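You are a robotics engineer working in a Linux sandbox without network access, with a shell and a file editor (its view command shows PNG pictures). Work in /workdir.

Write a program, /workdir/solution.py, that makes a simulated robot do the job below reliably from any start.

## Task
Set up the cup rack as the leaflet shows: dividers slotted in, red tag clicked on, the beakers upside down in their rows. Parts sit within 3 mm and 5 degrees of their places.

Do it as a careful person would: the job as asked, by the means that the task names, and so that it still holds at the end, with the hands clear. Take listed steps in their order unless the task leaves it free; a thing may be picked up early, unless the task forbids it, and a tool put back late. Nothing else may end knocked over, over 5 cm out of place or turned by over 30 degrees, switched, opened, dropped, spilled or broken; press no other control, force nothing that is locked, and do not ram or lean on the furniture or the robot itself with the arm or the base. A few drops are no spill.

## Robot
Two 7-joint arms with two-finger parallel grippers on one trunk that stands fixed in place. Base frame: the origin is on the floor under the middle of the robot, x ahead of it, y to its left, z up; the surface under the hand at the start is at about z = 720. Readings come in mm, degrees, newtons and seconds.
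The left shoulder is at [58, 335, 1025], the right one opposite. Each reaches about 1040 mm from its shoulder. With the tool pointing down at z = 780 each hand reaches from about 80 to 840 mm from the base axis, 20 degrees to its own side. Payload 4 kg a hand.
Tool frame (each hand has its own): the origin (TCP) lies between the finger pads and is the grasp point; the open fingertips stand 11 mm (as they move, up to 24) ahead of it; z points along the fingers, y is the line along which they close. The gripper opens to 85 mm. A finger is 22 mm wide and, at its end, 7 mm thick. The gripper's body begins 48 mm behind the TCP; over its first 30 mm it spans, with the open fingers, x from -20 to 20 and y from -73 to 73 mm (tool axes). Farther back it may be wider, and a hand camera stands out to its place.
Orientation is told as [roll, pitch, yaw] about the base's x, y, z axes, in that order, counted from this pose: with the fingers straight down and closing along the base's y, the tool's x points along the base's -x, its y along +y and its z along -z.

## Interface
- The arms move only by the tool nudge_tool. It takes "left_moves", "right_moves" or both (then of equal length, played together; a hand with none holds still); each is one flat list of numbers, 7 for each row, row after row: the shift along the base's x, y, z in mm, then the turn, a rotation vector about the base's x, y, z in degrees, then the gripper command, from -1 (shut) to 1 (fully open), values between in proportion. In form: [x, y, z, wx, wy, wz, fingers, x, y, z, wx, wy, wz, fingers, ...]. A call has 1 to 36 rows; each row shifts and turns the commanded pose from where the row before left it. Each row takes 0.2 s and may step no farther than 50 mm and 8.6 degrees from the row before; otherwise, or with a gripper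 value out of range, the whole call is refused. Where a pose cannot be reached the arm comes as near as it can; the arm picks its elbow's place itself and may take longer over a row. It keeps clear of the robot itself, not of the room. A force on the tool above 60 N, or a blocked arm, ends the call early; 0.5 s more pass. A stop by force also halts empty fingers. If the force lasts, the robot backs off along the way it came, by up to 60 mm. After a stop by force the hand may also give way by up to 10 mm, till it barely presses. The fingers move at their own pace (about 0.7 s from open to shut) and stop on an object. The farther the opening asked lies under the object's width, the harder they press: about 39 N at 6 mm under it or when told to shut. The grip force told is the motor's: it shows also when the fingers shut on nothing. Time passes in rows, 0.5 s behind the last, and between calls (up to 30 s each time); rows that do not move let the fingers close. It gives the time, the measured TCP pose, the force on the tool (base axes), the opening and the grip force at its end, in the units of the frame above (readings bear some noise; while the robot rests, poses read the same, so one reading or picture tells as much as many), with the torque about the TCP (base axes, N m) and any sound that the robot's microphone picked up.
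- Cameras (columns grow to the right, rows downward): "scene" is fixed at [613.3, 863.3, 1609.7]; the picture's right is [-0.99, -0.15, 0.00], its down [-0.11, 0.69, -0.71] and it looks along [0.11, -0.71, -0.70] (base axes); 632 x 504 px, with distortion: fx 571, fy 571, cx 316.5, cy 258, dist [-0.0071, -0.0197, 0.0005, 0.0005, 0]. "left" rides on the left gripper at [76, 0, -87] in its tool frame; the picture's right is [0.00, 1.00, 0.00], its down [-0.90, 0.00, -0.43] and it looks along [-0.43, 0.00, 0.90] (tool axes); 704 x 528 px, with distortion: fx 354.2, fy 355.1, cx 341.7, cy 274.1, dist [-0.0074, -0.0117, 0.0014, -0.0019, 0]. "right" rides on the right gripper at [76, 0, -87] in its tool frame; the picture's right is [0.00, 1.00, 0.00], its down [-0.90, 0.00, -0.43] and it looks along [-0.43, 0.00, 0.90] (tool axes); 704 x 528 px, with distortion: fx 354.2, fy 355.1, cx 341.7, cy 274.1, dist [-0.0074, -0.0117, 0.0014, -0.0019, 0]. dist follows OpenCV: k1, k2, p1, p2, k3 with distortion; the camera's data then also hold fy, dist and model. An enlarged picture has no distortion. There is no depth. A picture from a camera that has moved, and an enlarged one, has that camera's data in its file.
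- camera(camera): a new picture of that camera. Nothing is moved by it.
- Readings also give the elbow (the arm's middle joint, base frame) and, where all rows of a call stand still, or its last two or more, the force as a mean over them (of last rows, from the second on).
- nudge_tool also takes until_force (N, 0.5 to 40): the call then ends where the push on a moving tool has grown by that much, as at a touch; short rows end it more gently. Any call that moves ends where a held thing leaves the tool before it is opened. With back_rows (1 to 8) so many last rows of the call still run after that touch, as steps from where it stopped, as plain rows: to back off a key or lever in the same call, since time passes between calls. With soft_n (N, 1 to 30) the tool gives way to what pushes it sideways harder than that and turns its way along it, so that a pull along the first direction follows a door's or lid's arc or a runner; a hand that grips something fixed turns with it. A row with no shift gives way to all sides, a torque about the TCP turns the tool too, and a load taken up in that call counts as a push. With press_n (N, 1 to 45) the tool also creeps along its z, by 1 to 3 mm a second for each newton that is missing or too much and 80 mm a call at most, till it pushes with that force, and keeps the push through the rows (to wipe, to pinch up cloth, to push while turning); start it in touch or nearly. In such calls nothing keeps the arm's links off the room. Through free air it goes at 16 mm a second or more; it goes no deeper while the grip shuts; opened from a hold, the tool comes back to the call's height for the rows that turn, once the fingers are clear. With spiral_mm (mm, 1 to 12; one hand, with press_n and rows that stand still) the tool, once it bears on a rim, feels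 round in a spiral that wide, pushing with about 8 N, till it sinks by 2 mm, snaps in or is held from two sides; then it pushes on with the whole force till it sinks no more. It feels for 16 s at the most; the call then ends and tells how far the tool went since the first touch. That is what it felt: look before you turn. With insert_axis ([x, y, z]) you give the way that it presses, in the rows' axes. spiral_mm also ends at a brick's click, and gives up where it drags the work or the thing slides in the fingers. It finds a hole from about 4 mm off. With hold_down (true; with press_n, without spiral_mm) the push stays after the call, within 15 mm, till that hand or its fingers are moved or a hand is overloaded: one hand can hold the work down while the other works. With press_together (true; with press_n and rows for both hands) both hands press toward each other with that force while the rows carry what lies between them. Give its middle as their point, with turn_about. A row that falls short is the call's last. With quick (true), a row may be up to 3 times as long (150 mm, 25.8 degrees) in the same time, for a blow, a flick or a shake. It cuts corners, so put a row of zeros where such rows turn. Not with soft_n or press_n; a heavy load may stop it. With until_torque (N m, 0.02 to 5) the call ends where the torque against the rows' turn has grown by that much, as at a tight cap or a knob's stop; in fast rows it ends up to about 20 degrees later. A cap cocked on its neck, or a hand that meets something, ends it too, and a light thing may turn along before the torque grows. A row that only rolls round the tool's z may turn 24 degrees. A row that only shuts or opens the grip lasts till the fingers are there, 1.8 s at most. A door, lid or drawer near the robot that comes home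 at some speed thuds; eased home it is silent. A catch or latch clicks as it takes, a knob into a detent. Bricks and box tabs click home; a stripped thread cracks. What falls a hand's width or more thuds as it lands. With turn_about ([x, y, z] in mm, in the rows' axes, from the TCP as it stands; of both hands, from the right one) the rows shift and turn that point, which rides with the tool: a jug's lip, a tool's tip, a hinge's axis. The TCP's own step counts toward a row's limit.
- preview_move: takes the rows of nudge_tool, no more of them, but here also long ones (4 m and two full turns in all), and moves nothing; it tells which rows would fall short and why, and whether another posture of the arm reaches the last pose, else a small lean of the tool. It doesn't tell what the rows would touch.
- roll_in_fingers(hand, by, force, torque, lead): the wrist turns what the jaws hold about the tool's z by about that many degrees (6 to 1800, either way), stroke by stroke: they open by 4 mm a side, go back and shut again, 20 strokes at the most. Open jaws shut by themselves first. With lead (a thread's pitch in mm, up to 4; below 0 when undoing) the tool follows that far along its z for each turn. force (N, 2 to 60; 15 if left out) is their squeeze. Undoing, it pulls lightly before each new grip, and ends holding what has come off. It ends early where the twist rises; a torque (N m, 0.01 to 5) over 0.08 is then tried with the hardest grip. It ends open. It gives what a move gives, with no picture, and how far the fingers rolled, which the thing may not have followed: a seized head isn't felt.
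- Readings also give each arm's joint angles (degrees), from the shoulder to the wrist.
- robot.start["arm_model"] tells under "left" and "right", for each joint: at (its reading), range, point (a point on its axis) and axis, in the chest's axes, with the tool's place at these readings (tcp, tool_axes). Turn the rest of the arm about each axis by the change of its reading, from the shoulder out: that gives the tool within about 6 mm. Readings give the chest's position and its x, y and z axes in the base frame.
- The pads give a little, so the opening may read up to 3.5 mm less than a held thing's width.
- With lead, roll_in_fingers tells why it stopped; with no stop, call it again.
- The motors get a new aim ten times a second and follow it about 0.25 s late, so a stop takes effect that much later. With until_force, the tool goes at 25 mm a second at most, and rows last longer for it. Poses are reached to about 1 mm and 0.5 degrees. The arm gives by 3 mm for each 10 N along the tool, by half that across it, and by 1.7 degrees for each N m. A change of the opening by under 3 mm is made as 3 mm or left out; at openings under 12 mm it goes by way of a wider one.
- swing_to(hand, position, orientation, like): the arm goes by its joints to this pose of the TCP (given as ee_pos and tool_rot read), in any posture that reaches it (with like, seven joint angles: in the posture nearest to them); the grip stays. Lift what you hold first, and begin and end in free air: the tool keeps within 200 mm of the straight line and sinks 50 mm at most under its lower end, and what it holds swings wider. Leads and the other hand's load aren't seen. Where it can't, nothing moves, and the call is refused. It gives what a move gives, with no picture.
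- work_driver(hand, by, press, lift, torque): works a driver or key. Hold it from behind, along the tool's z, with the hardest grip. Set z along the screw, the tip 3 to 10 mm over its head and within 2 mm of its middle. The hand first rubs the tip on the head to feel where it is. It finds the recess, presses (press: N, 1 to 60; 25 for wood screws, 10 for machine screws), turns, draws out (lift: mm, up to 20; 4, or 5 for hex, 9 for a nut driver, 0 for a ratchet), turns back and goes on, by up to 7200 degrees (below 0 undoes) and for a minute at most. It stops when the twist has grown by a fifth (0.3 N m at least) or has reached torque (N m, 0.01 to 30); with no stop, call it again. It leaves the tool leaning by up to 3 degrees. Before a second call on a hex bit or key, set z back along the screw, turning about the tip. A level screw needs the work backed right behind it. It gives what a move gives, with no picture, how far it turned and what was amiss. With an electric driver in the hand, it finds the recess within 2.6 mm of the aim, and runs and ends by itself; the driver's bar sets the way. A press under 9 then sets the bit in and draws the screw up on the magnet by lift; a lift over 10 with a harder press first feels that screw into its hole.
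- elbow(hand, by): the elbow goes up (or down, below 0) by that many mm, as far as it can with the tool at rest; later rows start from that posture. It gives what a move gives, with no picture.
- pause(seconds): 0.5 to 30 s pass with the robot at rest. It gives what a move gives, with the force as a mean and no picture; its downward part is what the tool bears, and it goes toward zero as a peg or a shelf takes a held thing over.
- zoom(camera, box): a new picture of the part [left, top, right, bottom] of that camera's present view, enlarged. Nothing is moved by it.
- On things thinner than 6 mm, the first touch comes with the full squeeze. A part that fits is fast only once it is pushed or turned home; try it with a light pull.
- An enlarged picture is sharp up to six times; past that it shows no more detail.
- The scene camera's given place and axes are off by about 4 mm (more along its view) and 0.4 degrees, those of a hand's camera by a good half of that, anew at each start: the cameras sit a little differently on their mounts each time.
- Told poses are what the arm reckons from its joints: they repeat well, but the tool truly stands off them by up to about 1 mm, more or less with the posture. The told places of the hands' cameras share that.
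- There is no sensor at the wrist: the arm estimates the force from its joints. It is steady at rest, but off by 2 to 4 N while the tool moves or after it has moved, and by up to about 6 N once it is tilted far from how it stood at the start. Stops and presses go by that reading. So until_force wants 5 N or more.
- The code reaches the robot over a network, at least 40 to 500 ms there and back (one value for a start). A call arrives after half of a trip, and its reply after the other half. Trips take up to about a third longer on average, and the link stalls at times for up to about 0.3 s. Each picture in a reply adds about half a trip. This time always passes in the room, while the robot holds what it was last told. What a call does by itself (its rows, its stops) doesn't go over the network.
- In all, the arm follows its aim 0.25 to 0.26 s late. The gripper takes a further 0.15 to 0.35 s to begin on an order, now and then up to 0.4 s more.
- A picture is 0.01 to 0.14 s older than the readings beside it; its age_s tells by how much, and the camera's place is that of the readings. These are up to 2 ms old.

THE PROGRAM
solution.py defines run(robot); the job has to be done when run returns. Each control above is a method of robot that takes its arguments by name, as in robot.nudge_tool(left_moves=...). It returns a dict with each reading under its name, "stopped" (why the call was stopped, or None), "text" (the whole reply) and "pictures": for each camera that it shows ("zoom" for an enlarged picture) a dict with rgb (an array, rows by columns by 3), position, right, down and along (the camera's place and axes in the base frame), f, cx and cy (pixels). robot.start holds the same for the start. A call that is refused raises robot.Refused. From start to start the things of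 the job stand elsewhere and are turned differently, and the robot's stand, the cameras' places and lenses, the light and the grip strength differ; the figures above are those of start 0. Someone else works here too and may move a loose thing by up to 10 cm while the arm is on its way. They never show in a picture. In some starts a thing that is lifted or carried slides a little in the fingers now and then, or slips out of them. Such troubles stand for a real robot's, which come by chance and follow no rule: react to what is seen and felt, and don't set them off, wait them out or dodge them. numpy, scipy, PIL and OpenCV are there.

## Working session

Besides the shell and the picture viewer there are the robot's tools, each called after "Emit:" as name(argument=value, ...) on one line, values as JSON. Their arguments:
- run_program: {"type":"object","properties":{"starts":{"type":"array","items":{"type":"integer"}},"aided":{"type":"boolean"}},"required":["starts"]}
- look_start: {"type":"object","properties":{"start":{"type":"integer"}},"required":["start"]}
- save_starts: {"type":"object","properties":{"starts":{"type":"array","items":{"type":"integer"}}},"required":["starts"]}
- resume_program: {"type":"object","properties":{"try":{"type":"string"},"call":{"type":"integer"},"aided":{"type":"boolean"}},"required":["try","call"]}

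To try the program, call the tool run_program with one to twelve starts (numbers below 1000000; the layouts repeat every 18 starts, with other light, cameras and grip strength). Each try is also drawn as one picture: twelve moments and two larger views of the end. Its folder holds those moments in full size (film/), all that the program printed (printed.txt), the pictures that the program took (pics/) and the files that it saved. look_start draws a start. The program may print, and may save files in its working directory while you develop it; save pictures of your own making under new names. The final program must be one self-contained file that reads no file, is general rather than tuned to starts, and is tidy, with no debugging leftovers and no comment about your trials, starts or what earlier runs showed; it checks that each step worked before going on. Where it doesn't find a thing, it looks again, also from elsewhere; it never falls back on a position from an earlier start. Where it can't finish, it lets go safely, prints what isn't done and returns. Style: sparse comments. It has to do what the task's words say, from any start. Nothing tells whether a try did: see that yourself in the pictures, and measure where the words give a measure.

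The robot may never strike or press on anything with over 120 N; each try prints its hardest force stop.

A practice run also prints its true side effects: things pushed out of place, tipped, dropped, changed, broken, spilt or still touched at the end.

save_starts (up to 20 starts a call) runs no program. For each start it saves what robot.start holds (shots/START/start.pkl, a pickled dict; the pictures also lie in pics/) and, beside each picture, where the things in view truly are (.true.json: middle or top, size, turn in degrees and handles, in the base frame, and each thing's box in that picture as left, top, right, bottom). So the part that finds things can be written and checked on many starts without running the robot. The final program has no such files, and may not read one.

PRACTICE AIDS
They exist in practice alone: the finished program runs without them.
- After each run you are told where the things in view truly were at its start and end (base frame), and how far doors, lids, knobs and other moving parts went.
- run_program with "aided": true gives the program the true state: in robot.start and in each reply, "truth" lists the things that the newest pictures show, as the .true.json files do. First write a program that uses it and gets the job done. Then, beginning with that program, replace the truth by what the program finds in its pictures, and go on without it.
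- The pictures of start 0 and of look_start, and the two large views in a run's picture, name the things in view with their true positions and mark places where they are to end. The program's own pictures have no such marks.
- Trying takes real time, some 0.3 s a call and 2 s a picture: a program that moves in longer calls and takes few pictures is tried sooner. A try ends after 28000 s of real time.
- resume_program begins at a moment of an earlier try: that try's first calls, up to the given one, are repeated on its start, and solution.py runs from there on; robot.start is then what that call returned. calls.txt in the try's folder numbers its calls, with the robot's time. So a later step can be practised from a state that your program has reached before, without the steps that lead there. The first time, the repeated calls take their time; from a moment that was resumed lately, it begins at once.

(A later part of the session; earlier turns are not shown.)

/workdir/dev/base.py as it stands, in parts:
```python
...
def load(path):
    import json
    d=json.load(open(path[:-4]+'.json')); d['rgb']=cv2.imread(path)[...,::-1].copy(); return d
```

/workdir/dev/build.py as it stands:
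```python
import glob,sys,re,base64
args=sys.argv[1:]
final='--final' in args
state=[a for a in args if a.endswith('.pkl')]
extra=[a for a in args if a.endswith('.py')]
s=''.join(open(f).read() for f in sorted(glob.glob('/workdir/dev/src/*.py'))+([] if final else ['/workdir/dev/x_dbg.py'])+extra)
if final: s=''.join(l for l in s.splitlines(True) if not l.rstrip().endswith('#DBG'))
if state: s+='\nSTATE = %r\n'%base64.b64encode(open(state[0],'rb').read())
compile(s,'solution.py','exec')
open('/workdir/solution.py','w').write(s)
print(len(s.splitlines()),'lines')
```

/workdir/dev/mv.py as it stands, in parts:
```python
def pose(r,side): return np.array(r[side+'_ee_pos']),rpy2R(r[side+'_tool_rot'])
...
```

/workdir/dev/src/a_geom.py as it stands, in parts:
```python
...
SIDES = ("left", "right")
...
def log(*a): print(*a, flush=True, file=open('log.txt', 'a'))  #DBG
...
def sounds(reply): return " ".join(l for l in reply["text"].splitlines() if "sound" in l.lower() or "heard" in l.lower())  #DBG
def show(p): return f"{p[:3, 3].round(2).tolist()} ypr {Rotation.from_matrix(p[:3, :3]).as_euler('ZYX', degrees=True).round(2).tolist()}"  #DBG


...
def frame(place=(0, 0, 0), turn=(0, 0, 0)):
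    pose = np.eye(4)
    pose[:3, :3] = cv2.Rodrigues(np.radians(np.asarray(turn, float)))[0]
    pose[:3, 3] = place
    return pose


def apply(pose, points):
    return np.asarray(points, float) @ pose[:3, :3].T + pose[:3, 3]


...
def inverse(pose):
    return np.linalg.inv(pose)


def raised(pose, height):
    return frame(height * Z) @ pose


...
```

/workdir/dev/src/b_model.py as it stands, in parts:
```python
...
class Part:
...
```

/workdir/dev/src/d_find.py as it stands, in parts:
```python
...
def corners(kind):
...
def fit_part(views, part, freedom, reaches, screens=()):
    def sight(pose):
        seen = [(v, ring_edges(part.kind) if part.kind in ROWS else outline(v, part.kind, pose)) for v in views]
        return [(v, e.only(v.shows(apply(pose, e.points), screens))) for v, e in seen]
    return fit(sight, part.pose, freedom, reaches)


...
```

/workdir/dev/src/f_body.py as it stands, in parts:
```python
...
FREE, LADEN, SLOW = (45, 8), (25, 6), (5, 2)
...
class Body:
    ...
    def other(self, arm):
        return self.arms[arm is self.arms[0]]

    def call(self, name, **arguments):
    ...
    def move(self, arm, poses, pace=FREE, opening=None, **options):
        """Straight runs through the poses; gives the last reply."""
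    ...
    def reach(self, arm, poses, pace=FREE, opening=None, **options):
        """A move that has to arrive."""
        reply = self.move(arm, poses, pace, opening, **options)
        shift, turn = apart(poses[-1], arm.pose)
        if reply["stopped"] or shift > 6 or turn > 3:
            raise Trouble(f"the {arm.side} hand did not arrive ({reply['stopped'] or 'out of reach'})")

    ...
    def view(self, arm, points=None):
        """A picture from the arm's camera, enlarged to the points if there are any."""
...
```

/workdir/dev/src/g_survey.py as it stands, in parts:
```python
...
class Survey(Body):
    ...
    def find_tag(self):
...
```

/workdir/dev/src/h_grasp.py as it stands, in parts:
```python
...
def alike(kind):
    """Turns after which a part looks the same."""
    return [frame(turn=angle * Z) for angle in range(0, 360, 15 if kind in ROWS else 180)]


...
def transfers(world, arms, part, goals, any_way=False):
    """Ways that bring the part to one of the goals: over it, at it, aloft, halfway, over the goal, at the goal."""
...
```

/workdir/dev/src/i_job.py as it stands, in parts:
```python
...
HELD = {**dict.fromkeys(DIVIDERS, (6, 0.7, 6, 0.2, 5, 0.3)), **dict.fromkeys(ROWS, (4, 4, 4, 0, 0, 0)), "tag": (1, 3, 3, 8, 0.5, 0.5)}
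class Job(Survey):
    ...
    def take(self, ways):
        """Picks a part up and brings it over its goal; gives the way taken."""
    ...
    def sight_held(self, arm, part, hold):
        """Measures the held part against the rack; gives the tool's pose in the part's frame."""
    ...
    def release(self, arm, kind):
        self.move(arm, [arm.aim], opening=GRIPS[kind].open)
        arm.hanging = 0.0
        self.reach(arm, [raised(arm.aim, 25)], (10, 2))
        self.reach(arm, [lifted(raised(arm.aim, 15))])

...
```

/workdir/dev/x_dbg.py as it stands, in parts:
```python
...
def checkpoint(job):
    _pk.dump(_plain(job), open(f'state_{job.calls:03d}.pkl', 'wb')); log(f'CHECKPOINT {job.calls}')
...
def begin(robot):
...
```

View /workdir/runs/012_start5/film.png

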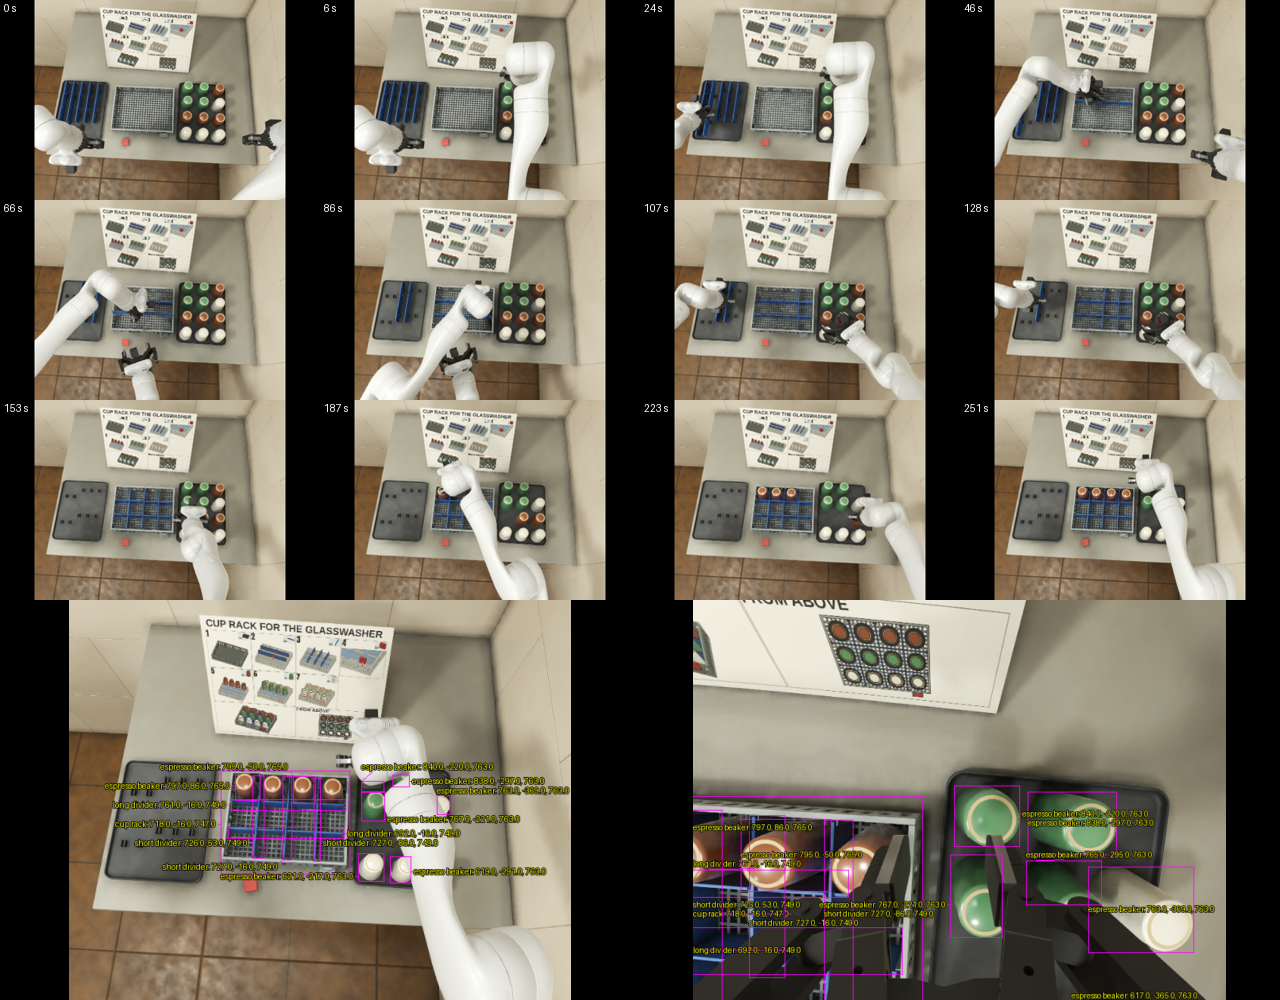

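```bash
cd /workdir && cat dev/sim.py dev/lib.py dev/mont.py; cat runs/012_start5/calls.txt | sed -n 140,160p | cut -c1-200
```

```text
exec(open('/workdir/dev/lib.py').read())
def worldfile(k):
    return sorted(glob.glob(f'/workdir/runs/01[01]_start{k}/world.pkl'))[-1]
def follow(b,way):
    arm=way.arm
    if way.posture is not None: q=way.posture; path=[way.lead[1],*way.poses]
    else: q=arm.joints; path=[arm.aim,*way.lead,*way.poses]
    tr,ok=arm.trace(q[None],np.array([path]))
    setq(arm,tr[0,-1]); return tr[0]
def desc(w):
    e=lambda p: Rotation.from_matrix(p[:3,:3]@np.diag([1.,-1,-1])).as_euler('ZYX',degrees=True)[:2].round()
    return f"{w.arm.side[0]} c{w.cost:.1f} {e(w.poses[1])}->{e(w.poses[-1])}{' SWING' if w.posture is not None else ''}"
if __name__=='__main__':
  for k in map(int,sys.argv[1:]):
    b=offline(worldfile(k)); w=b.world
    # drop duplicates
    keep=[]
    for p in w.loose:
        if all(np.linalg.norm(p.place-q.place)>30 for q in keep): keep.append(p)
    w.loose=keep
    print('==',k,len(w.loose)); t0=time.time()
    for seat in w.seats:
        ways=[]
        t=time.time()
        for part in b.loose([seat.kind]):
            ways+=transfers(w,b.arms,part,[(0,w.rack@seat.pose@s) for s in alike(seat.kind)])
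        t1=time.time()
        way=plan(w,ways,b.arms)
        if way is None:
            print('  ',seat.name,'NONE',len(ways)); seat.filled=True
            if b.loose([seat.kind]): w.loose.remove(b.loose([seat.kind])[0])
            continue
        o=b.other(way.arm)
        if bead_gaps(o.beads(o.joints), way.beads).min() < 25:
            r=plan(w,rests(o,way.arm),b.arms,firm=True,spare=way.beads)
            if r is None: print('   no rest')
            else: follow(b,r)
        tr=follow(b,way)
        setq(way.arm,way.arm.solve(way.arm.joints[None],raised(way.poses[-1],50)[None],5)[0][0])
        (way.cost>6 or seat.kind=='tag' or len(sys.argv)==2) and print('  ',seat.name,desc(way),tr[-1].round().astype(int),'slack',round(way.arm.slack(tr).min()),len(ways),f'{t1-t:.1f}+{time.time()-t1:.1f}s')
        w.loose.remove(way.about[0]); seat.filled=True
import glob,json,pickle,sys,os,time
for f in sorted(glob.glob('/workdir/dev/src/*.py')): exec(compile(open(f).read(),f,'exec'))
sys.path.insert(0,'/workdir/dev')
from mont import mont
from base import load
def yaw(P): return round(float(heading(P[:3,0])),2)
def draw(view,items,im=None,s=1):
    if im is None:
        im=np.ascontiguousarray(view.rgb[...,::-1]).astype(np.uint8)
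        if s!=1: im=cv2.resize(im,None,fx=s,fy=s,interpolation=cv2.INTER_CUBIC)
    for pts,c in items:
        for u,v in (view.project(pts)+0.5)*s-0.5:
            if abs(u)<5000 and abs(v)<5000: cv2.circle(im,(int(u*16),int(v*16)),10,c,-1,cv2.LINE_AA,4)
    return im
def part_pts(view,p):
    e=ring_edges(p.kind) if p.kind in ROWS else outline(view,p.kind,p.pose)
    return apply(p.pose,e.points)
def offline(path, joints=None):
    d=pickle.load(open(path,'rb'))
    class R:
        start=d['start']
        class Refused(Exception): pass
    b=(globals().get('Job') or Survey)(R)
    w=b.world
    w.rack,w.tray=d['rack'],d['tray']; w.loose=[Part(k,p) for k,p in d['loose']]; w.room=ConvexHull(d['room'])
    for a,q in zip(b.arms,joints or d['joints']): setq(a,q)
    return b
def setq(a,q):
    a.joints=np.array(q,float); a.pose=a.aim=a.chain(a.joints[None])[0][0]
def why(b,ways):
    for arm in b.arms:
        own=[w for w in ways if w.arm is arm and in_reach(arm,w.poses)]
        if not own: continue
        tried,tr,reached=led(arm,own)
        o=b.other(arm)
        c,near,beads=track_costs(b.world,arm,tr,o.beads(o.joints))
        for k,w in enumerate(tried):
            print(arm.side,w.poses[0][:3,3].round(),k%2,'reach',reached[k],'cost %.1f'%c[k],'near %.0f'%near[k],'slack %.0f'%arm.slack(tr[k]).min(),'room %.0f'%(-b.world.outside(beads[k])+15-BEAD_RADII).min(),'trunk %.0f'%(TRUNK[0].distance(beads[k])-BEAD_RADII).min(),'step %.0f'%abs(np.diff(tr[k],axis=0)).max(),tr[k,-1].round())
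import sys, cv2, numpy as np
def mont(ims, cols, out, scale=1.0, labels=None):
    ims=[cv2.imread(i) if isinstance(i,str) else i for i in ims]
    ims=[cv2.resize(i,None,fx=scale,fy=scale,interpolation=cv2.INTER_AREA if scale<1 else cv2.INTER_CUBIC) if scale!=1 else i.copy() for i in ims]
    h=max(i.shape[0] for i in ims); w=max(i.shape[1] for i in ims)
    rows=(len(ims)+cols-1)//cols
    M=np.zeros((rows*h,cols*w,3),np.uint8)
    for k,i in enumerate(ims):
        if labels is not None: cv2.putText(i,str(labels[k]),(5,20),0,0.7,(0,0,255),2)
        M[k//cols*h:k//cols*h+i.shape[0],k%cols*w:k%cols*w+i.shape[1]]=i
    cv2.imwrite(out,M)
if __name__=='__main__':
    mont(sys.argv[4:],int(sys.argv[2]),sys.argv[1],float(sys.argv[3]),[a.split('/')[-1][:-4] for a in sys.argv[4:]])
140 231.8 s nudge_tool
141 235.5 s nudge_tool
142 236.8 s nudge_tool
143 238.1 s nudge_tool
144 239.2 s nudge_tool
145 239.3 s camera
146 241.6 s nudge_tool
147 241.8 s camera
148 243.7 s nudge_tool
149 245.6 s nudge_tool
150 247.4 s nudge_tool
151 248.8 s nudge_tool
152 250.5 s nudge_tool
```

```bash
cd /workdir && cat > dev/x_tag.py <<'EOF'

def run(robot):
    import traceback, sys
    try:
        job = begin(robot)
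        world = job.world
        seat = [s for s in world.seats if s.kind == "tag"][0]
        tag = job.find_tag()
        goals = [(0.0, world.rack @ seat.pose @ turn) for turn in alike(seat.kind)]
        way = job.take(transfers(world, job.arms, tag, goals))
        arm, (part, goal, hold) = way.arm, way.about
        inside = inverse(world.rack) @ goal
        log("hold", show(hold))
        hold = job.sight_held(arm, part, hold)
        target = world.rack @ inside @ hold
        job.reach(arm, [raised(target, arm.aim[2, 3] - target[2, 3]), raised(target, 21)], LADEN)
        job.extra = (arm.side, hold, inside)
        checkpoint(job)
        part.pose = arm.pose @ inverse(hold)
        pts = apply(part.pose, corners("tag"))
        pts = np.vstack([pts, pts - 25 * Z])
        for a in job.arms:
            v = job.view(a, pts)
            fit_part([v], part, HELD["tag"], (3, 1.5))
            job.view(a)
    except Exception:
        traceback.print_exc(file=sys.stdout)
EOF
python3 dev/build.py dev/x_tag.py runs/012_start5/state_088.pkl
```

```text
1464 lines
```

Emit:
resume_program(try="012_start5", call=88, aided=true)

```text
start 5: the program ran to its end; ended at 172 s after 17 calls; force stops 0; side effects: rack tag is still touched; picture: runs/013_start5/film.png
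truly, at the start (base frame, mm): 
truly, at the end (base frame, mm):
```

```bash
cd /workdir/runs/013_start5 && ls . pics | tr '\n' ' '; cut -c1-260 log.txt; cat printed.txt; python3 /workdir/dev/mont.py /workdir/dev/a.png 3 0.7 fit_*.jpg
```

```text
.: calls.txt film film.png fit_090.jpg fit_092.jpg fit_098.jpg fit_100.jpg fit_102.jpg fit_104.jpg log.txt pics printed.txt solution.py state_101.pkl  pics: 110_left.json 110_left.png 112_zoom.json 112_zoom.png 115_left.json 115_left.png 122_left.json 122_left.png 124_zoom.json 124_zoom.png 126_zoom.json 126_zoom.png 127_left.json 127_left.png 128_zoom.json 128_zoom.png 129_right.json 129_right.png   #89 147.6 move left 5 rows to [606.8  36.8 833.7] off [-0.7 -0.7 -0.7] 0.54 w 85.2 F [0.3 1.8 0.4] q [ 20.  52. -18.  68.  17.  59. -10.]   
  flat tag [568.15, 60.2, 725.99] ypr [9.63, -0.0, 90.0] 1.0
  seams [0.2 0.1 0.2 5. ] shades [0. 0. 0. 0.]
tag [568.15, 60.2, 725.99] ypr [-80.37, -0.0, 90.0] mouth 9.631845097307911
  #91 153.0 move left 20 rows to [556.6  58.2 847.4] off [ 0.5  0.3 -0.6] 0.22 w 39.2 F [ 1.1 -0.4  0. ] q [ 27.  41. -23. 106.  79.  43.  63.]   
take tag left cost 6.9 [568.15, 60.2, 725.99] ypr [-80.37, -0.0, 90.0] -> [570.33, 60.47, 725.97] ypr [-80.21, 0.0, 90.0] share 1.00
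  #93 154.5 move left 2 rows to [558.7  58.5 777.4] off [ 1.  -0.8 -0.7] 0.43 w 39.2 F [-0.2  0.1  0.4] q [ 30.  49. -19. 107.  91.  40.  49.]   
  #94 156.4 move left 6 rows to [558.7  58.5 747.4] off [ 0.1 -1.  -0.2] 0.43 w 39.2 F [ 1.2 -0.6  0.3] q [ 31.  52. -18. 107.  96.  39.  43.] {'until_force': 8}  
  #95 157.7 move left 1 rows to [558.7  58.5 747.4] off [ 1.4 -0.8  0.2] 0.46 w 30.0 F [1.4 0.3 0.7] q [ 31.  52. -18. 107.  96.  39.  43.]   
  #96 159.0 move left 3 rows to [558.7  58.5 762.4] off [ 1.   0.  -0.7] 0.43 w 30.0 F [ 0.4  0.6 -1.1] q [ 31.  51. -18. 107.  94.  39.  46.]   
  #97 166.6 move left 34 rows to [ 586.  -115.1  844.6] off [ 0.5 -1.  -1.3] 0.51 w 30.0 F [-0.8 -2.3  0.4] q [  46.   56.  -22.   90.  101.   59. -132.]   
hold [0.0, 21.47, 11.76] ypr [-90.0, -55.0, -180.0]
  rack [725.98, -16.96, 718.44] ypr [-90.06, 0.13, -0.07] share 0.86
  side view (array([ 571.5, -279. ,  901.2]), np.float64(8.9)) now False 7.3
  #99 168.8 move right 3 rows to [ 571.5 -279.   901.2] off [-0.   0.3  0.4] 0.24 w 85.2 F [0.9 1.4 0. ] q [-25.  35.  -6. 116. 102. -46. -40.]   
  rack [728.79, -13.82, 716.78] ypr [-90.06, 0.32, 0.21] share 0.84
  held [-0.28, 0.45, 3.08] ypr [0.0, 0.08, 2.88] share 0.88
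  #101 170.8 move left 4 rows to [ 588.1 -116.8  792.5] off [ 0.8 -1.3  0.3] 0.39 w 30.0 F [-0.4 -2.   1.4] q [  48.   63.  -19.   89.  107.   61. -141.]   
CHECKPOINT 101
```

View /workdir/dev/a.png

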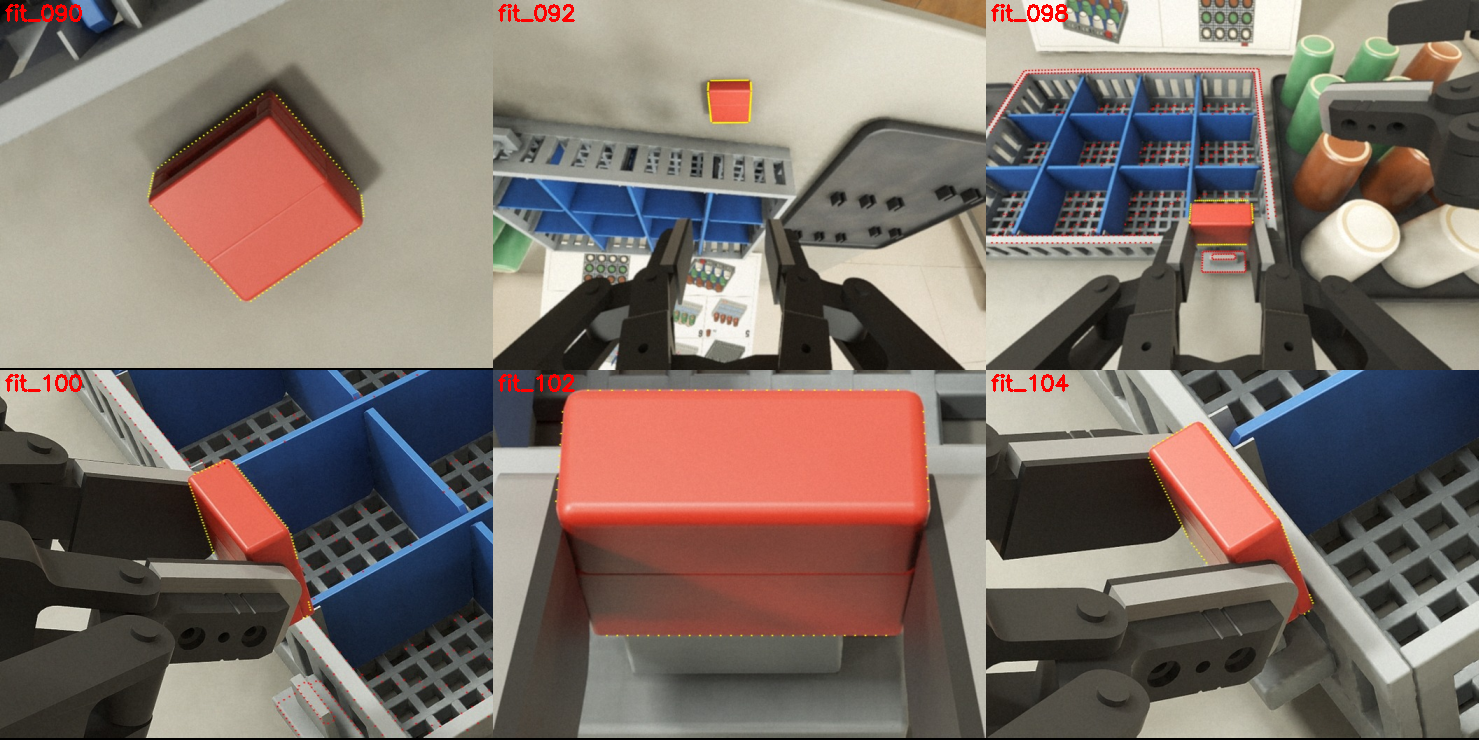

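```bash
cd /workdir && cat > dev/x_tag2.py <<'EOF'

def run(robot):
    import traceback, sys
    try:
        job = begin(robot)
        world = job.world
        side, hold, inside = job.extra
        arm = job.arms[SIDES.index(side)]
        part = Part("tag", arm.pose @ inverse(hold))
        target = world.rack @ inside @ hold
        def look():
            part.pose = arm.pose @ inverse(hold)
            pts = apply(part.pose, corners("tag"))
            pts = np.vstack([pts, pts - 25 * Z])
            for a in job.arms:
                v = job.view(a, pts)
                p, share = fit_part([v], part, HELD["tag"], (3, 1.5))
                log("   seen", a.side, show(inverse(world.rack @ inside) @ p), share)
        for k in range(3):
            want = raised(target, 18)
            err = want[:3, 3] - arm.pose[:3, 3]
            job.move(arm, [frame(err) @ arm.aim], SLOW)
            log("err after", want[:3, 3] - arm.pose[:3, 3])
        look()
        r = job.move(arm, [raised(arm.aim, -10)], (2, 2), until_force=6)
        log(r["text"])
        log("depth", arm.pose[:3, 3] - target[:3, 3])
        look()
        r = job.move(arm, [arm.aim], press_n=25, spiral_mm=3, insert_axis=[0, 0, -1])
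        log(r["text"])
        log("depth", arm.pose[:3, 3] - target[:3, 3])
        look()
        arm.aim = arm.pose
        job.release(arm, "tag")
        job.view(arm, apply(world.rack @ inside, corners("tag")) )
        job.view(job.other(arm), apply(world.rack @ inside, corners("tag")) )
    except Exception:
        traceback.print_exc(file=sys.stdout)
EOF
cat runs/013_start5/calls.txt | tail -8; python3 dev/build.py dev/x_tag2.py runs/013_start5/state_101.pkl
```

```text
98 166.7 s camera
99 168.8 s nudge_tool
100 169.0 s zoom
101 170.8 s nudge_tool
102 171.0 s zoom
103 171.3 s camera
104 171.6 s zoom
105 171.8 s camera
1475 lines
```

Emit:
resume_program(try="013_start5", call=101, aided=true)

```text
start 5: the program ran to its end; ended at 191 s after 16 calls; force stops 0; side effects: none; picture: runs/014_start5/film.png
truly, at the start (base frame, mm): 
truly, at the end (base frame, mm):
```

```bash
cd /workdir/runs/014_start5 && ls . pics | tr '\n' ' '; cut -c1-360 log.txt | grep -v "^left_\|^right_\|^chest"; cat printed.txt; python3 /workdir/dev/mont.py /workdir/dev/a.png 4 0.55 $(ls pics/*zoom.png)
```

```text
.: calls.txt film film.png fit_105.jpg fit_106.jpg fit_108.jpg fit_109.jpg fit_111.jpg fit_112.jpg log.txt pics printed.txt solution.py  pics: 131_zoom.json 131_zoom.png 132_zoom.json 132_zoom.png 135_zoom.json 135_zoom.png 136_zoom.json 136_zoom.png 139_zoom.json 139_zoom.png 140_zoom.json 140_zoom.png 144_zoom.json 144_zoom.png 145_zoom.json 145_zoom.png   #102 171.7 move left 1 rows to [ 587.2 -115.5  789.2] off [ 1.5 -2.   3.5] 0.61 w 30.0 F [ 0.1 -1.7  5.2] q [  48.   63.  -19.   90.  108.   61. -142.]   
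err after [-0.6  0.7 -3.2]
  #103 172.7 move left 1 rows to [ 588.1 -116.8  789.5] off [ 0.4 -0.7  3.2] 0.37 w 30.0 F [-1.2 -2.2  9.1] q [  48.   63.  -18.   90.  108.   61. -142.]   
err after [-0.4  0.7 -3.2]
  #104 173.5 move left 1 rows to [ 588.1 -116.8  789.5] off [ 0.3 -0.7  3.1] 0.40 w 30.0 F [-0.4 -3.2 11.9] q [  48.   63.  -18.   90.  108.   61. -143.]   
err after [-0.3  0.7 -3.1]
   seen left [-1.37, -0.75, 19.74] ypr [-0.19, 0.04, 0.2] 0.9787234042553191
   seen right [-0.52, -1.99, 21.23] ypr [-0.33, 0.14, -4.01] 0.989247311827957
  #107 175.6 move left 5 rows to [ 588.4 -117.5  782.6] off [-0.7  0.5  9.9] 0.32 w 30.0 F [-2.4 -0.8  1.3] q [  49.   63.  -18.   90.  109.   62. -143.] {'until_force': 6} stopped in row 4 (left hand): the force on the tool changed by as much as was asked; the commanded pose now lies on the row's line, as far along as the tool got 
clock: 175.6
left joints allow a turn about the tool's z of: [320.0, -80.0]
stopped in row 4 (left hand): the force on the tool changed by as much as was asked; the commanded pose now lies on the row's line, as far along as the tool got
depth [-0.4 -0.2 21. ]
   seen left [-1.03, 0.19, 19.49] ypr [-0.12, 0.07, -2.65] 0.8108108108108109
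   seen right [-0.21, -1.72, 21.08] ypr [-0.22, 0.08, -4.27] 0.9897959183673469
  #110 185.3 move left 1 rows to [ 587.7 -117.   792.5] off [ -1.2   3.  -14.7] 2.71 w 30.0 F [-1.6 -0.4  2. ] q [  50.   66.  -17.   91.  113.   64. -149.] {'press_n': 25, 'spiral_mm': 3, 'insert_axis': [0, 0, -1]} stopped in row 1 (left hand): it sank and bears again, or is held from two sides; the commanded pose is now the measured one 
clock: 185.3
left joints allow a turn about the tool's z of: [330.0, -30.0]
the left tool went since the first touch: [-1.6, 3.4, -14.4]
stopped in row 1 (left hand): it sank and bears again, or is held from two sides; the commanded pose is now the measured one
depth [-1.6  2.8  6.3]
   seen left [1.61, 1.45, 5.6] ypr [-0.58, 0.62, -2.87] 0.8082191780821918
   seen right [2.7, 0.04, 7.73] ypr [-0.74, 0.63, -3.06] 0.9893617021276596
  #113 187.2 move left 1 rows to [ 586.5 -114.   777.8] off [-0.3 -0.1 -1.4] 0.10 w 39.2 F [ 0.2 -1.6 -0.8] q [  50.   66.  -17.   91.  113.   64. -149.]   
  #114 188.5 move left 3 rows to [ 586.5 -114.   802.8] off [ 0.  -0.4 -1.5] 0.10 w 39.2 F [-1.  -2.2  0.2] q [  50.   63.  -17.   92.  111.   64. -147.]   
  #115 190.2 move left 1 rows to [ 586.5 -114.   842.7] off [ 0.2  0.1 -2.4] 0.14 w 39.2 F [-0.5 -1.7  0.4] q [  49.   58.  -18.   93.  108.   63. -143.]   
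```

View /workdir/dev/a.png

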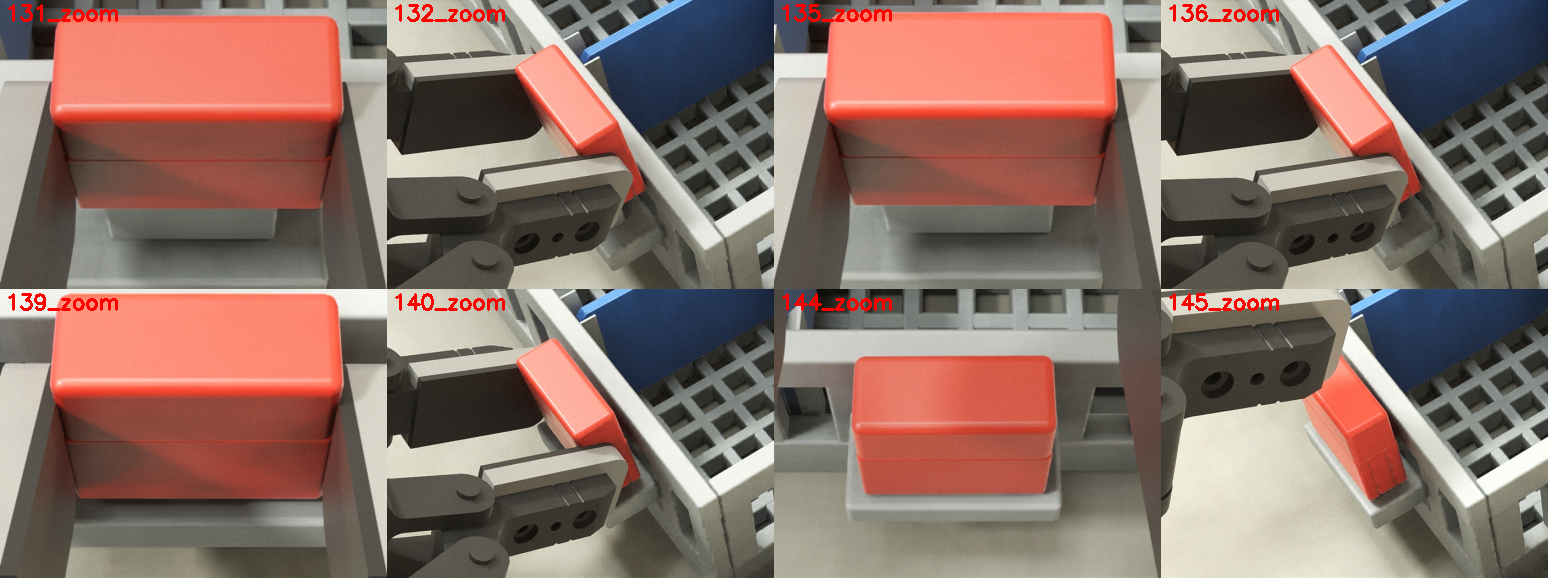

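```bash
cd /workdir/runs/014_start5 && python3 /workdir/dev/mont.py /workdir/dev/a.png 2 1 pics/144_zoom.png pics/145_zoom.png; grep -i -n "click\|sound\|micro" log.txt | head; cat /workdir/shots/5/pics/000_scene.true.json | head -c 1500; ls /workdir/shots/5/pics
```

```text
000_left.json
000_left.png
000_right.json
000_right.png
000_scene.json
000_scene.pngcat: /workdir/shots/5/pics/000_scene.true.json: No such file or directory
```

View /workdir/dev/a.png

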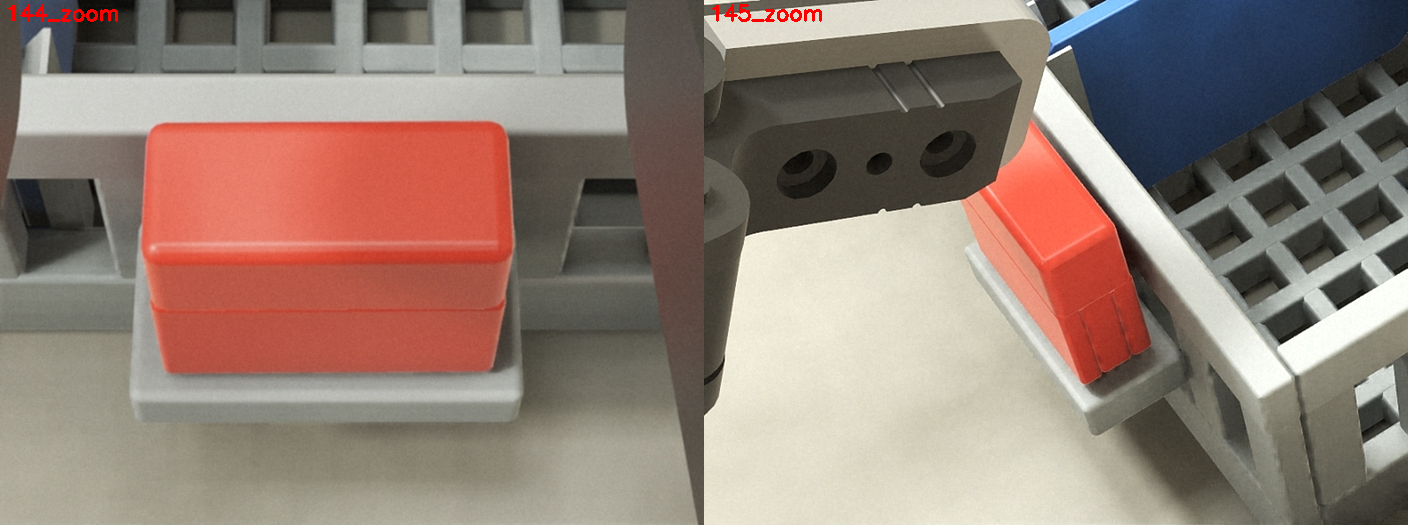

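```bash
cd /workdir && cat runs/014_start5/log.txt | sed -n 25,50p | cut -c1-200; find shots/5 -type f | head; cat > dev/x_tag2.py <<'EOF'

def run(robot):
    import traceback, sys
    try:
        job = begin(robot)
        world = job.world
        side, hold, inside = job.extra
        arm = job.arms[SIDES.index(side)]
        target = world.rack @ inside @ hold
        def tr():
            r = job.call("camera", camera=side)
            for t in r.get("truth", []):
                if "tag" in str(t.get("name", t)) or "rack" in str(t.get("name", t)): log("   truth", t)
        tr()
        r = job.move(arm, [arm.aim], press_n=10, spiral_mm=3, insert_axis=[0, 0, -1])
        log(r["text"], r.keys())
        log("depth", arm.pose[:3, 3] - target[:3, 3]); tr()
        for n in (10, 20, 30, 40):
            r = job.move(arm, [raised(arm.aim, -15)], (1, 2), until_force=n)
            log("push", n, arm.pose[:3, 3] - target[:3, 3], arm.force, [l for l in r["text"].splitlines() if not l.startswith(("left_", "right_", "chest"))]); tr()
            r = job.move(arm, [raised(arm.pose, 0.5)], (1, 2))
        for k in range(8):
            r = job.move(arm, [raised(arm.aim, 1)], (1, 2))
            log("pull", arm.pose[:3, 3] - target[:3, 3], arm.force, sounds(r)); tr()
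    except Exception:
        traceback.print_exc(file=sys.stdout)
EOF
python3 dev/build.py dev/x_tag2.py runs/013_start5/state_101.pkl
```

```text
right_joint angles: [-25.0, 34.7, -5.8, 115.5, 102.1, -45.7, -40.4]
right_elbow: [274.2, -436.1, 1370.9]
left joints allow a turn about the tool's z of: [320.0, -80.0]
chest position: [-0.1, 0.1, 1024.8]
chest axes: [[1.0, 0.0, 0.0001], [0.0, 1.0, 0.0], [-0.0001, 0.0, 1.0]]
stopped in row 4 (left hand): the force on the tool changed by as much as was asked; the commanded pose now lies on the row's line, as far along as the tool got
depth [-0.4 -0.2 21. ]
   seen left [-1.03, 0.19, 19.49] ypr [-0.12, 0.07, -2.65] 0.8108108108108109
   seen right [-0.21, -1.72, 21.08] ypr [-0.22, 0.08, -4.27] 0.9897959183673469
  #110 185.3 move left 1 rows to [ 587.7 -117.   792.5] off [ -1.2   3.  -14.7] 2.71 w 30.0 F [-1.6 -0.4  2. ] q [  50.   66.  -17.   91.  113.   64. -149.] {'press_n': 25, 'spiral_mm': 3, 'insert_axi
clock: 185.3
left_ee_pos: [586.5, -114.0, 777.8]
left_tool_rot: [0.7, 62.0, 179.9]
left_ft_force: [-1.6, -0.4, 2.0]
left_mean force: [-3.41, -1.1, 8.08]
left_torque: [0.08, -0.27, 0.22]
left_gripper_width: 30.0
left_grip_force: 34.0
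left_joint angles: [49.8, 65.8, -16.7, 91.1, 112.6, 64.0, -148.7]
left_elbow: [312.2, 41.1, 1199.0]
right_ee_pos: [571.4, -278.5, 901.8]
right_tool_rot: [0.1, 50.3, -126.7]
right_ft_force: [0.3, 0.8, 0.1]
right_mean force: [0.77, 1.08, -0.08]
right_torque: [-0.05, 0.01, 0.04]
right_gripper_width: 85.2
shots/5/start.pkl
shots/5/pics/000_scene.png
shots/5/pics/000_left.json
shots/5/pics/000_left.png
shots/5/pics/000_scene.json
shots/5/pics/000_right.png
shots/5/pics/000_right.json
1463 lines
```

Emit:
resume_program(try="013_start5", call=101, aided=true)

```text
start 5: the program ran to its end; ended at 206 s after 31 calls; force stops 0; side effects: rack tag is still touched; picture: runs/015_start5/film.png
truly, at the start (base frame, mm): 
truly, at the end (base frame, mm):
```

```bash
cd /workdir/runs/015_start5 && cut -c1-420 log.txt | grep -v "^left_\|^right_\|^chest"; cat printed.txt
```

```text
  #103 177.8 move left 1 rows to [ 588.1 -116.8  792.5] off [ -2.6  -0.7 -13.3] 1.50 w 30.0 F [ 1.  -0.5  1.8] q [  49.   65.  -18.   88.  106.   62. -141.] {'press_n': 10, 'spiral_mm': 3, 'insert_axis': [0, 0, -1]} stopped in row 1 (left hand): it sank and bears again, or is held from two sides; the commanded pose is now the measured one 
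clock: 177.8
left joints allow a turn about the tool's z of: [320.0, -80.0]
the left tool went since the first touch: [-3.1, 0.3, -13.5]
stopped in row 1 (left hand): it sank and bears again, or is held from two sides; the commanded pose is now the measured one dict_keys(['stopped', 'text', 'clock', 'left_ee_pos', 'left_tool_rot', 'left_ft_force', 'left_mean force', 'left_torque', 'left_gripper_width', 'left_grip_force', 'left_joint angles', 'left_elbow', 'right_ee_pos', 'right_tool_rot', 'right_ft_force', 'right_mean force', 'right_torque', 'right_gr
depth [-2.6 -0.7  7.7]
  #105 180.5 move left 15 rows to [ 585.5 -117.5  764.2] off [-0.1  0.  15. ] 0.36 w 30.0 F [ 0.2 -0.2  1.5] q [  49.   65.  -18.   88.  107.   62. -142.] {'until_force': 10} stopped in row 8 (left hand): the force on the tool changed by as much as was asked; the commanded pose now lies on the row's line, as far along as the tool got 
push 10 [-2.7 -0.7  7.7] [ 0.2 -0.2  1.5] ['clock: 180.5', "left joints allow a turn about the tool's z of: [320.0, -80.0]", "stopped in row 8 (left hand): the force on the tool changed by as much as was asked; the commanded pose now lies on the row's line, as far along as the tool got"]
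  #107 181.7 move left 1 rows to [ 585.4 -117.5  779.7] off [ 0.1  0.1 -0.4] 0.50 w 30.0 F [ 0.8 -1.1  0. ] q [  49.   65.  -18.   88.  107.   62. -141.]   
  #108 185.5 move left 15 rows to [ 585.4 -117.5  764.7] off [ 0.2 -0.2 14.3] 0.30 w 30.0 F [-0.8 -0.6  2. ] q [  49.   65.  -18.   88.  106.   62. -142.] {'until_force': 20} stopped in row 15 (left hand): the force on the tool changed by as much as was asked; the commanded pose now lies on the row's line, as far along as the tool got 
push 20 [-2.5 -0.9  7.5] [-0.8 -0.6  2. ] ['clock: 185.5', "left joints allow a turn about the tool's z of: [320.0, -80.0]", "stopped in row 15 (left hand): the force on the tool changed by as much as was asked; the commanded pose now lies on the row's line, as far along as the tool got"]
  #110 186.6 move left 1 rows to [ 585.6 -117.7  779.5] off [ 0.1  0.  -0.4] 0.40 w 30.0 F [-0.5 -1.1  2.2] q [  49.   65.  -18.   88.  106.   62. -141.]   
  #111 190.3 move left 15 rows to [ 585.6 -117.7  764.5] off [ 0.3 -0.1 13.6] 0.87 w 30.0 F [-9.1  5.2 20.2] q [  50.   66.  -18.   88.  107.   63. -143.] {'until_force': 30}  
push 30 [-2.2 -1.   6.6] [-9.1  5.2 20.2] ['clock: 190.3', "left joints allow a turn about the tool's z of: [320.0, -80.0]"]
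  #113 191.5 move left 1 rows to [ 585.9 -117.8  778.6] off [ 0.1 -0.1 -0.5] 0.10 w 30.0 F [-8.4  4.5 19.2] q [  50.   66.  -18.   88.  107.   63. -143.]   
  #114 195.3 move left 15 rows to [ 585.9 -117.8  763.6] off [ 1.   0.  12.5] 1.59 w 30.0 F [-15.2   9.1  34.9] q [  50.   66.  -17.   87.  108.   64. -144.] {'until_force': 40}  heard: snap
push 40 [-1.2 -1.   4.6] [-15.2   9.1  34.9] ['clock: 195.3', "left joints allow a turn about the tool's z of: [320.0, -80.0]", 'heard: snap']
  #116 196.4 move left 1 rows to [ 586.9 -117.8  776.6] off [ 0.2 -0.2 -0.5] 0.20 w 30.0 F [-14.8   8.7  34.7] q [  50.   67.  -17.   87.  108.   64. -144.]   
  #117 197.3 move left 1 rows to [ 586.9 -117.8  777.6] off [ 0.3 -0.3 -1.6] 0.12 w 30.0 F [-12.7   6.8  33.3] q [  50.   67.  -17.   87.  108.   64. -144.]   
pull [-0.9 -1.3  4.5] [-12.7   6.8  33.3] 
  #119 198.5 move left 1 rows to [ 586.9 -117.8  778.6] off [ 0.5 -0.4 -2.6] 0.14 w 30.0 F [-12.1   6.2  31.8] q [  50.   66.  -17.   87.  108.   64. -144.]   
pull [-0.7 -1.4  4.5] [-12.1   6.2  31.8] 
  #121 199.7 move left 1 rows to [ 586.9 -117.8  779.6] off [ 0.7 -0.5 -3.7] 0.11 w 30.0 F [-11.5   5.6  30.1] q [  50.   66.  -17.   87.  108.   64. -144.]   
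pull [-0.5 -1.5  4.4] [-11.5   5.6  30.1] 
  #123 201.0 move left 1 rows to [ 587.6 -118.3  776.9] off [ 0.2 -0.1 -1. ] 0.00 w 30.0 F [-10.9   5.1  28.4] q [  50.   66.  -17.   87.  108.   64. -144.]   
pull [-0.3 -1.6  4.4] [-10.9   5.1  28.4] 
  #125 202.2 move left 1 rows to [ 587.6 -118.3  777.9] off [ 0.3 -0.2 -2. ] 0.12 w 30.0 F [-10.4   4.7  27.4] q [  50.   66.  -17.   87.  108.   64. -144.]   
pull [-0.2 -1.7  4.4] [-10.4   4.7  27.4] 
  #127 203.4 move left 1 rows to [ 587.6 -118.3  778.9] off [ 0.4 -0.3 -3. ] 0.16 w 30.0 F [-10.1   4.3  25.9] q [  50.   66.  -17.   87.  108.   64. -144.]   
pull [-0.1 -1.8  4.4] [-10.1   4.3  25.9] 
  #129 204.7 move left 1 rows to [ 588.  -118.6  776.9] off [ 0.1  0.  -1. ] 0.10 w 30.0 F [-9.5  4.  24.6] q [  50.   66.  -17.   87.  107.   64. -144.]   
pull [ 0.  -1.8  4.4] [-9.5  4.  24.6] 
  #131 205.9 move left 1 rows to [ 588.  -118.6  777.9] off [ 0.1  0.  -1.9] 0.20 w 30.0 F [-8.9  3.5 23.3] q [  50.   66.  -17.   87.  107.   64. -144.]   
pull [ 0.  -1.8  4.5] [-8.9  3.5 23.3] 
```

```bash
cd /workdir/runs/015_start5 && grep -o "dict_keys.*" log.txt; ls pics | head; cd /workdir; python3 - <<'EOF'
import pickle
d=pickle.load(open('shots/5/start.pkl','rb')); print(d.keys()); print(d.get('truth'))
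EOF
find . -name "*.true.json" | head -3; grep -n "truth" dev/*.py | head
```

```text
dict_keys(['stopped', 'text', 'clock', 'left_ee_pos', 'left_tool_rot', 'left_ft_force', 'left_mean force', 'left_torque', 'left_gripper_width', 'left_grip_force', 'left_joint angles', 'left_elbow', 'right_ee_pos', 'right_tool_rot', 'right_ft_force', 'right_mean force', 'right_torque', 'right_gripper_width', 'right_grip_force', 'right_joint angles', 'right_elbow', "left joints allow a turn about the tool's z of", 'the left tool went since the first touch', 'chest position', 'chest axes', 'stopped in row 1 (left hand)', 'truth', 'pictures'])
129_left.json
129_left.png
131_left.json
131_left.png
134_left.json
134_left.png
137_left.json
137_left.png
141_left.json
141_left.png
dict_keys(['stopped', 'text', 'clock', 'left_ee_pos', 'left_tool_rot', 'left_ft_force', 'left_torque', 'left_gripper_width', 'left_grip_force', 'left_joint angles', 'left_elbow', 'right_ee_pos', 'right_tool_rot', 'right_ft_force', 'right_torque', 'right_gripper_width', 'right_grip_force', 'right_joint angles', 'right_elbow', 'chest position', 'chest axes', 'pictures', 'arm_model'])
None
./shots/8/pics/000_scene.true.json
./shots/8/pics/000_right.true.json
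./shots/8/pics/000_left.true.json
dev/x_survey.py:13:                     joints=[a.joints for a in b.arms], start={k: v for k, v in robot.start.items() if k not in ('pictures', 'truth')}), open('world.pkl', 'wb'))
dev/x_tag2.py:12:            for t in r.get("truth", []):
dev/x_tag2.py:13:                if "tag" in str(t.get("name", t)) or "rack" in str(t.get("name", t)): log("   truth", t)
```

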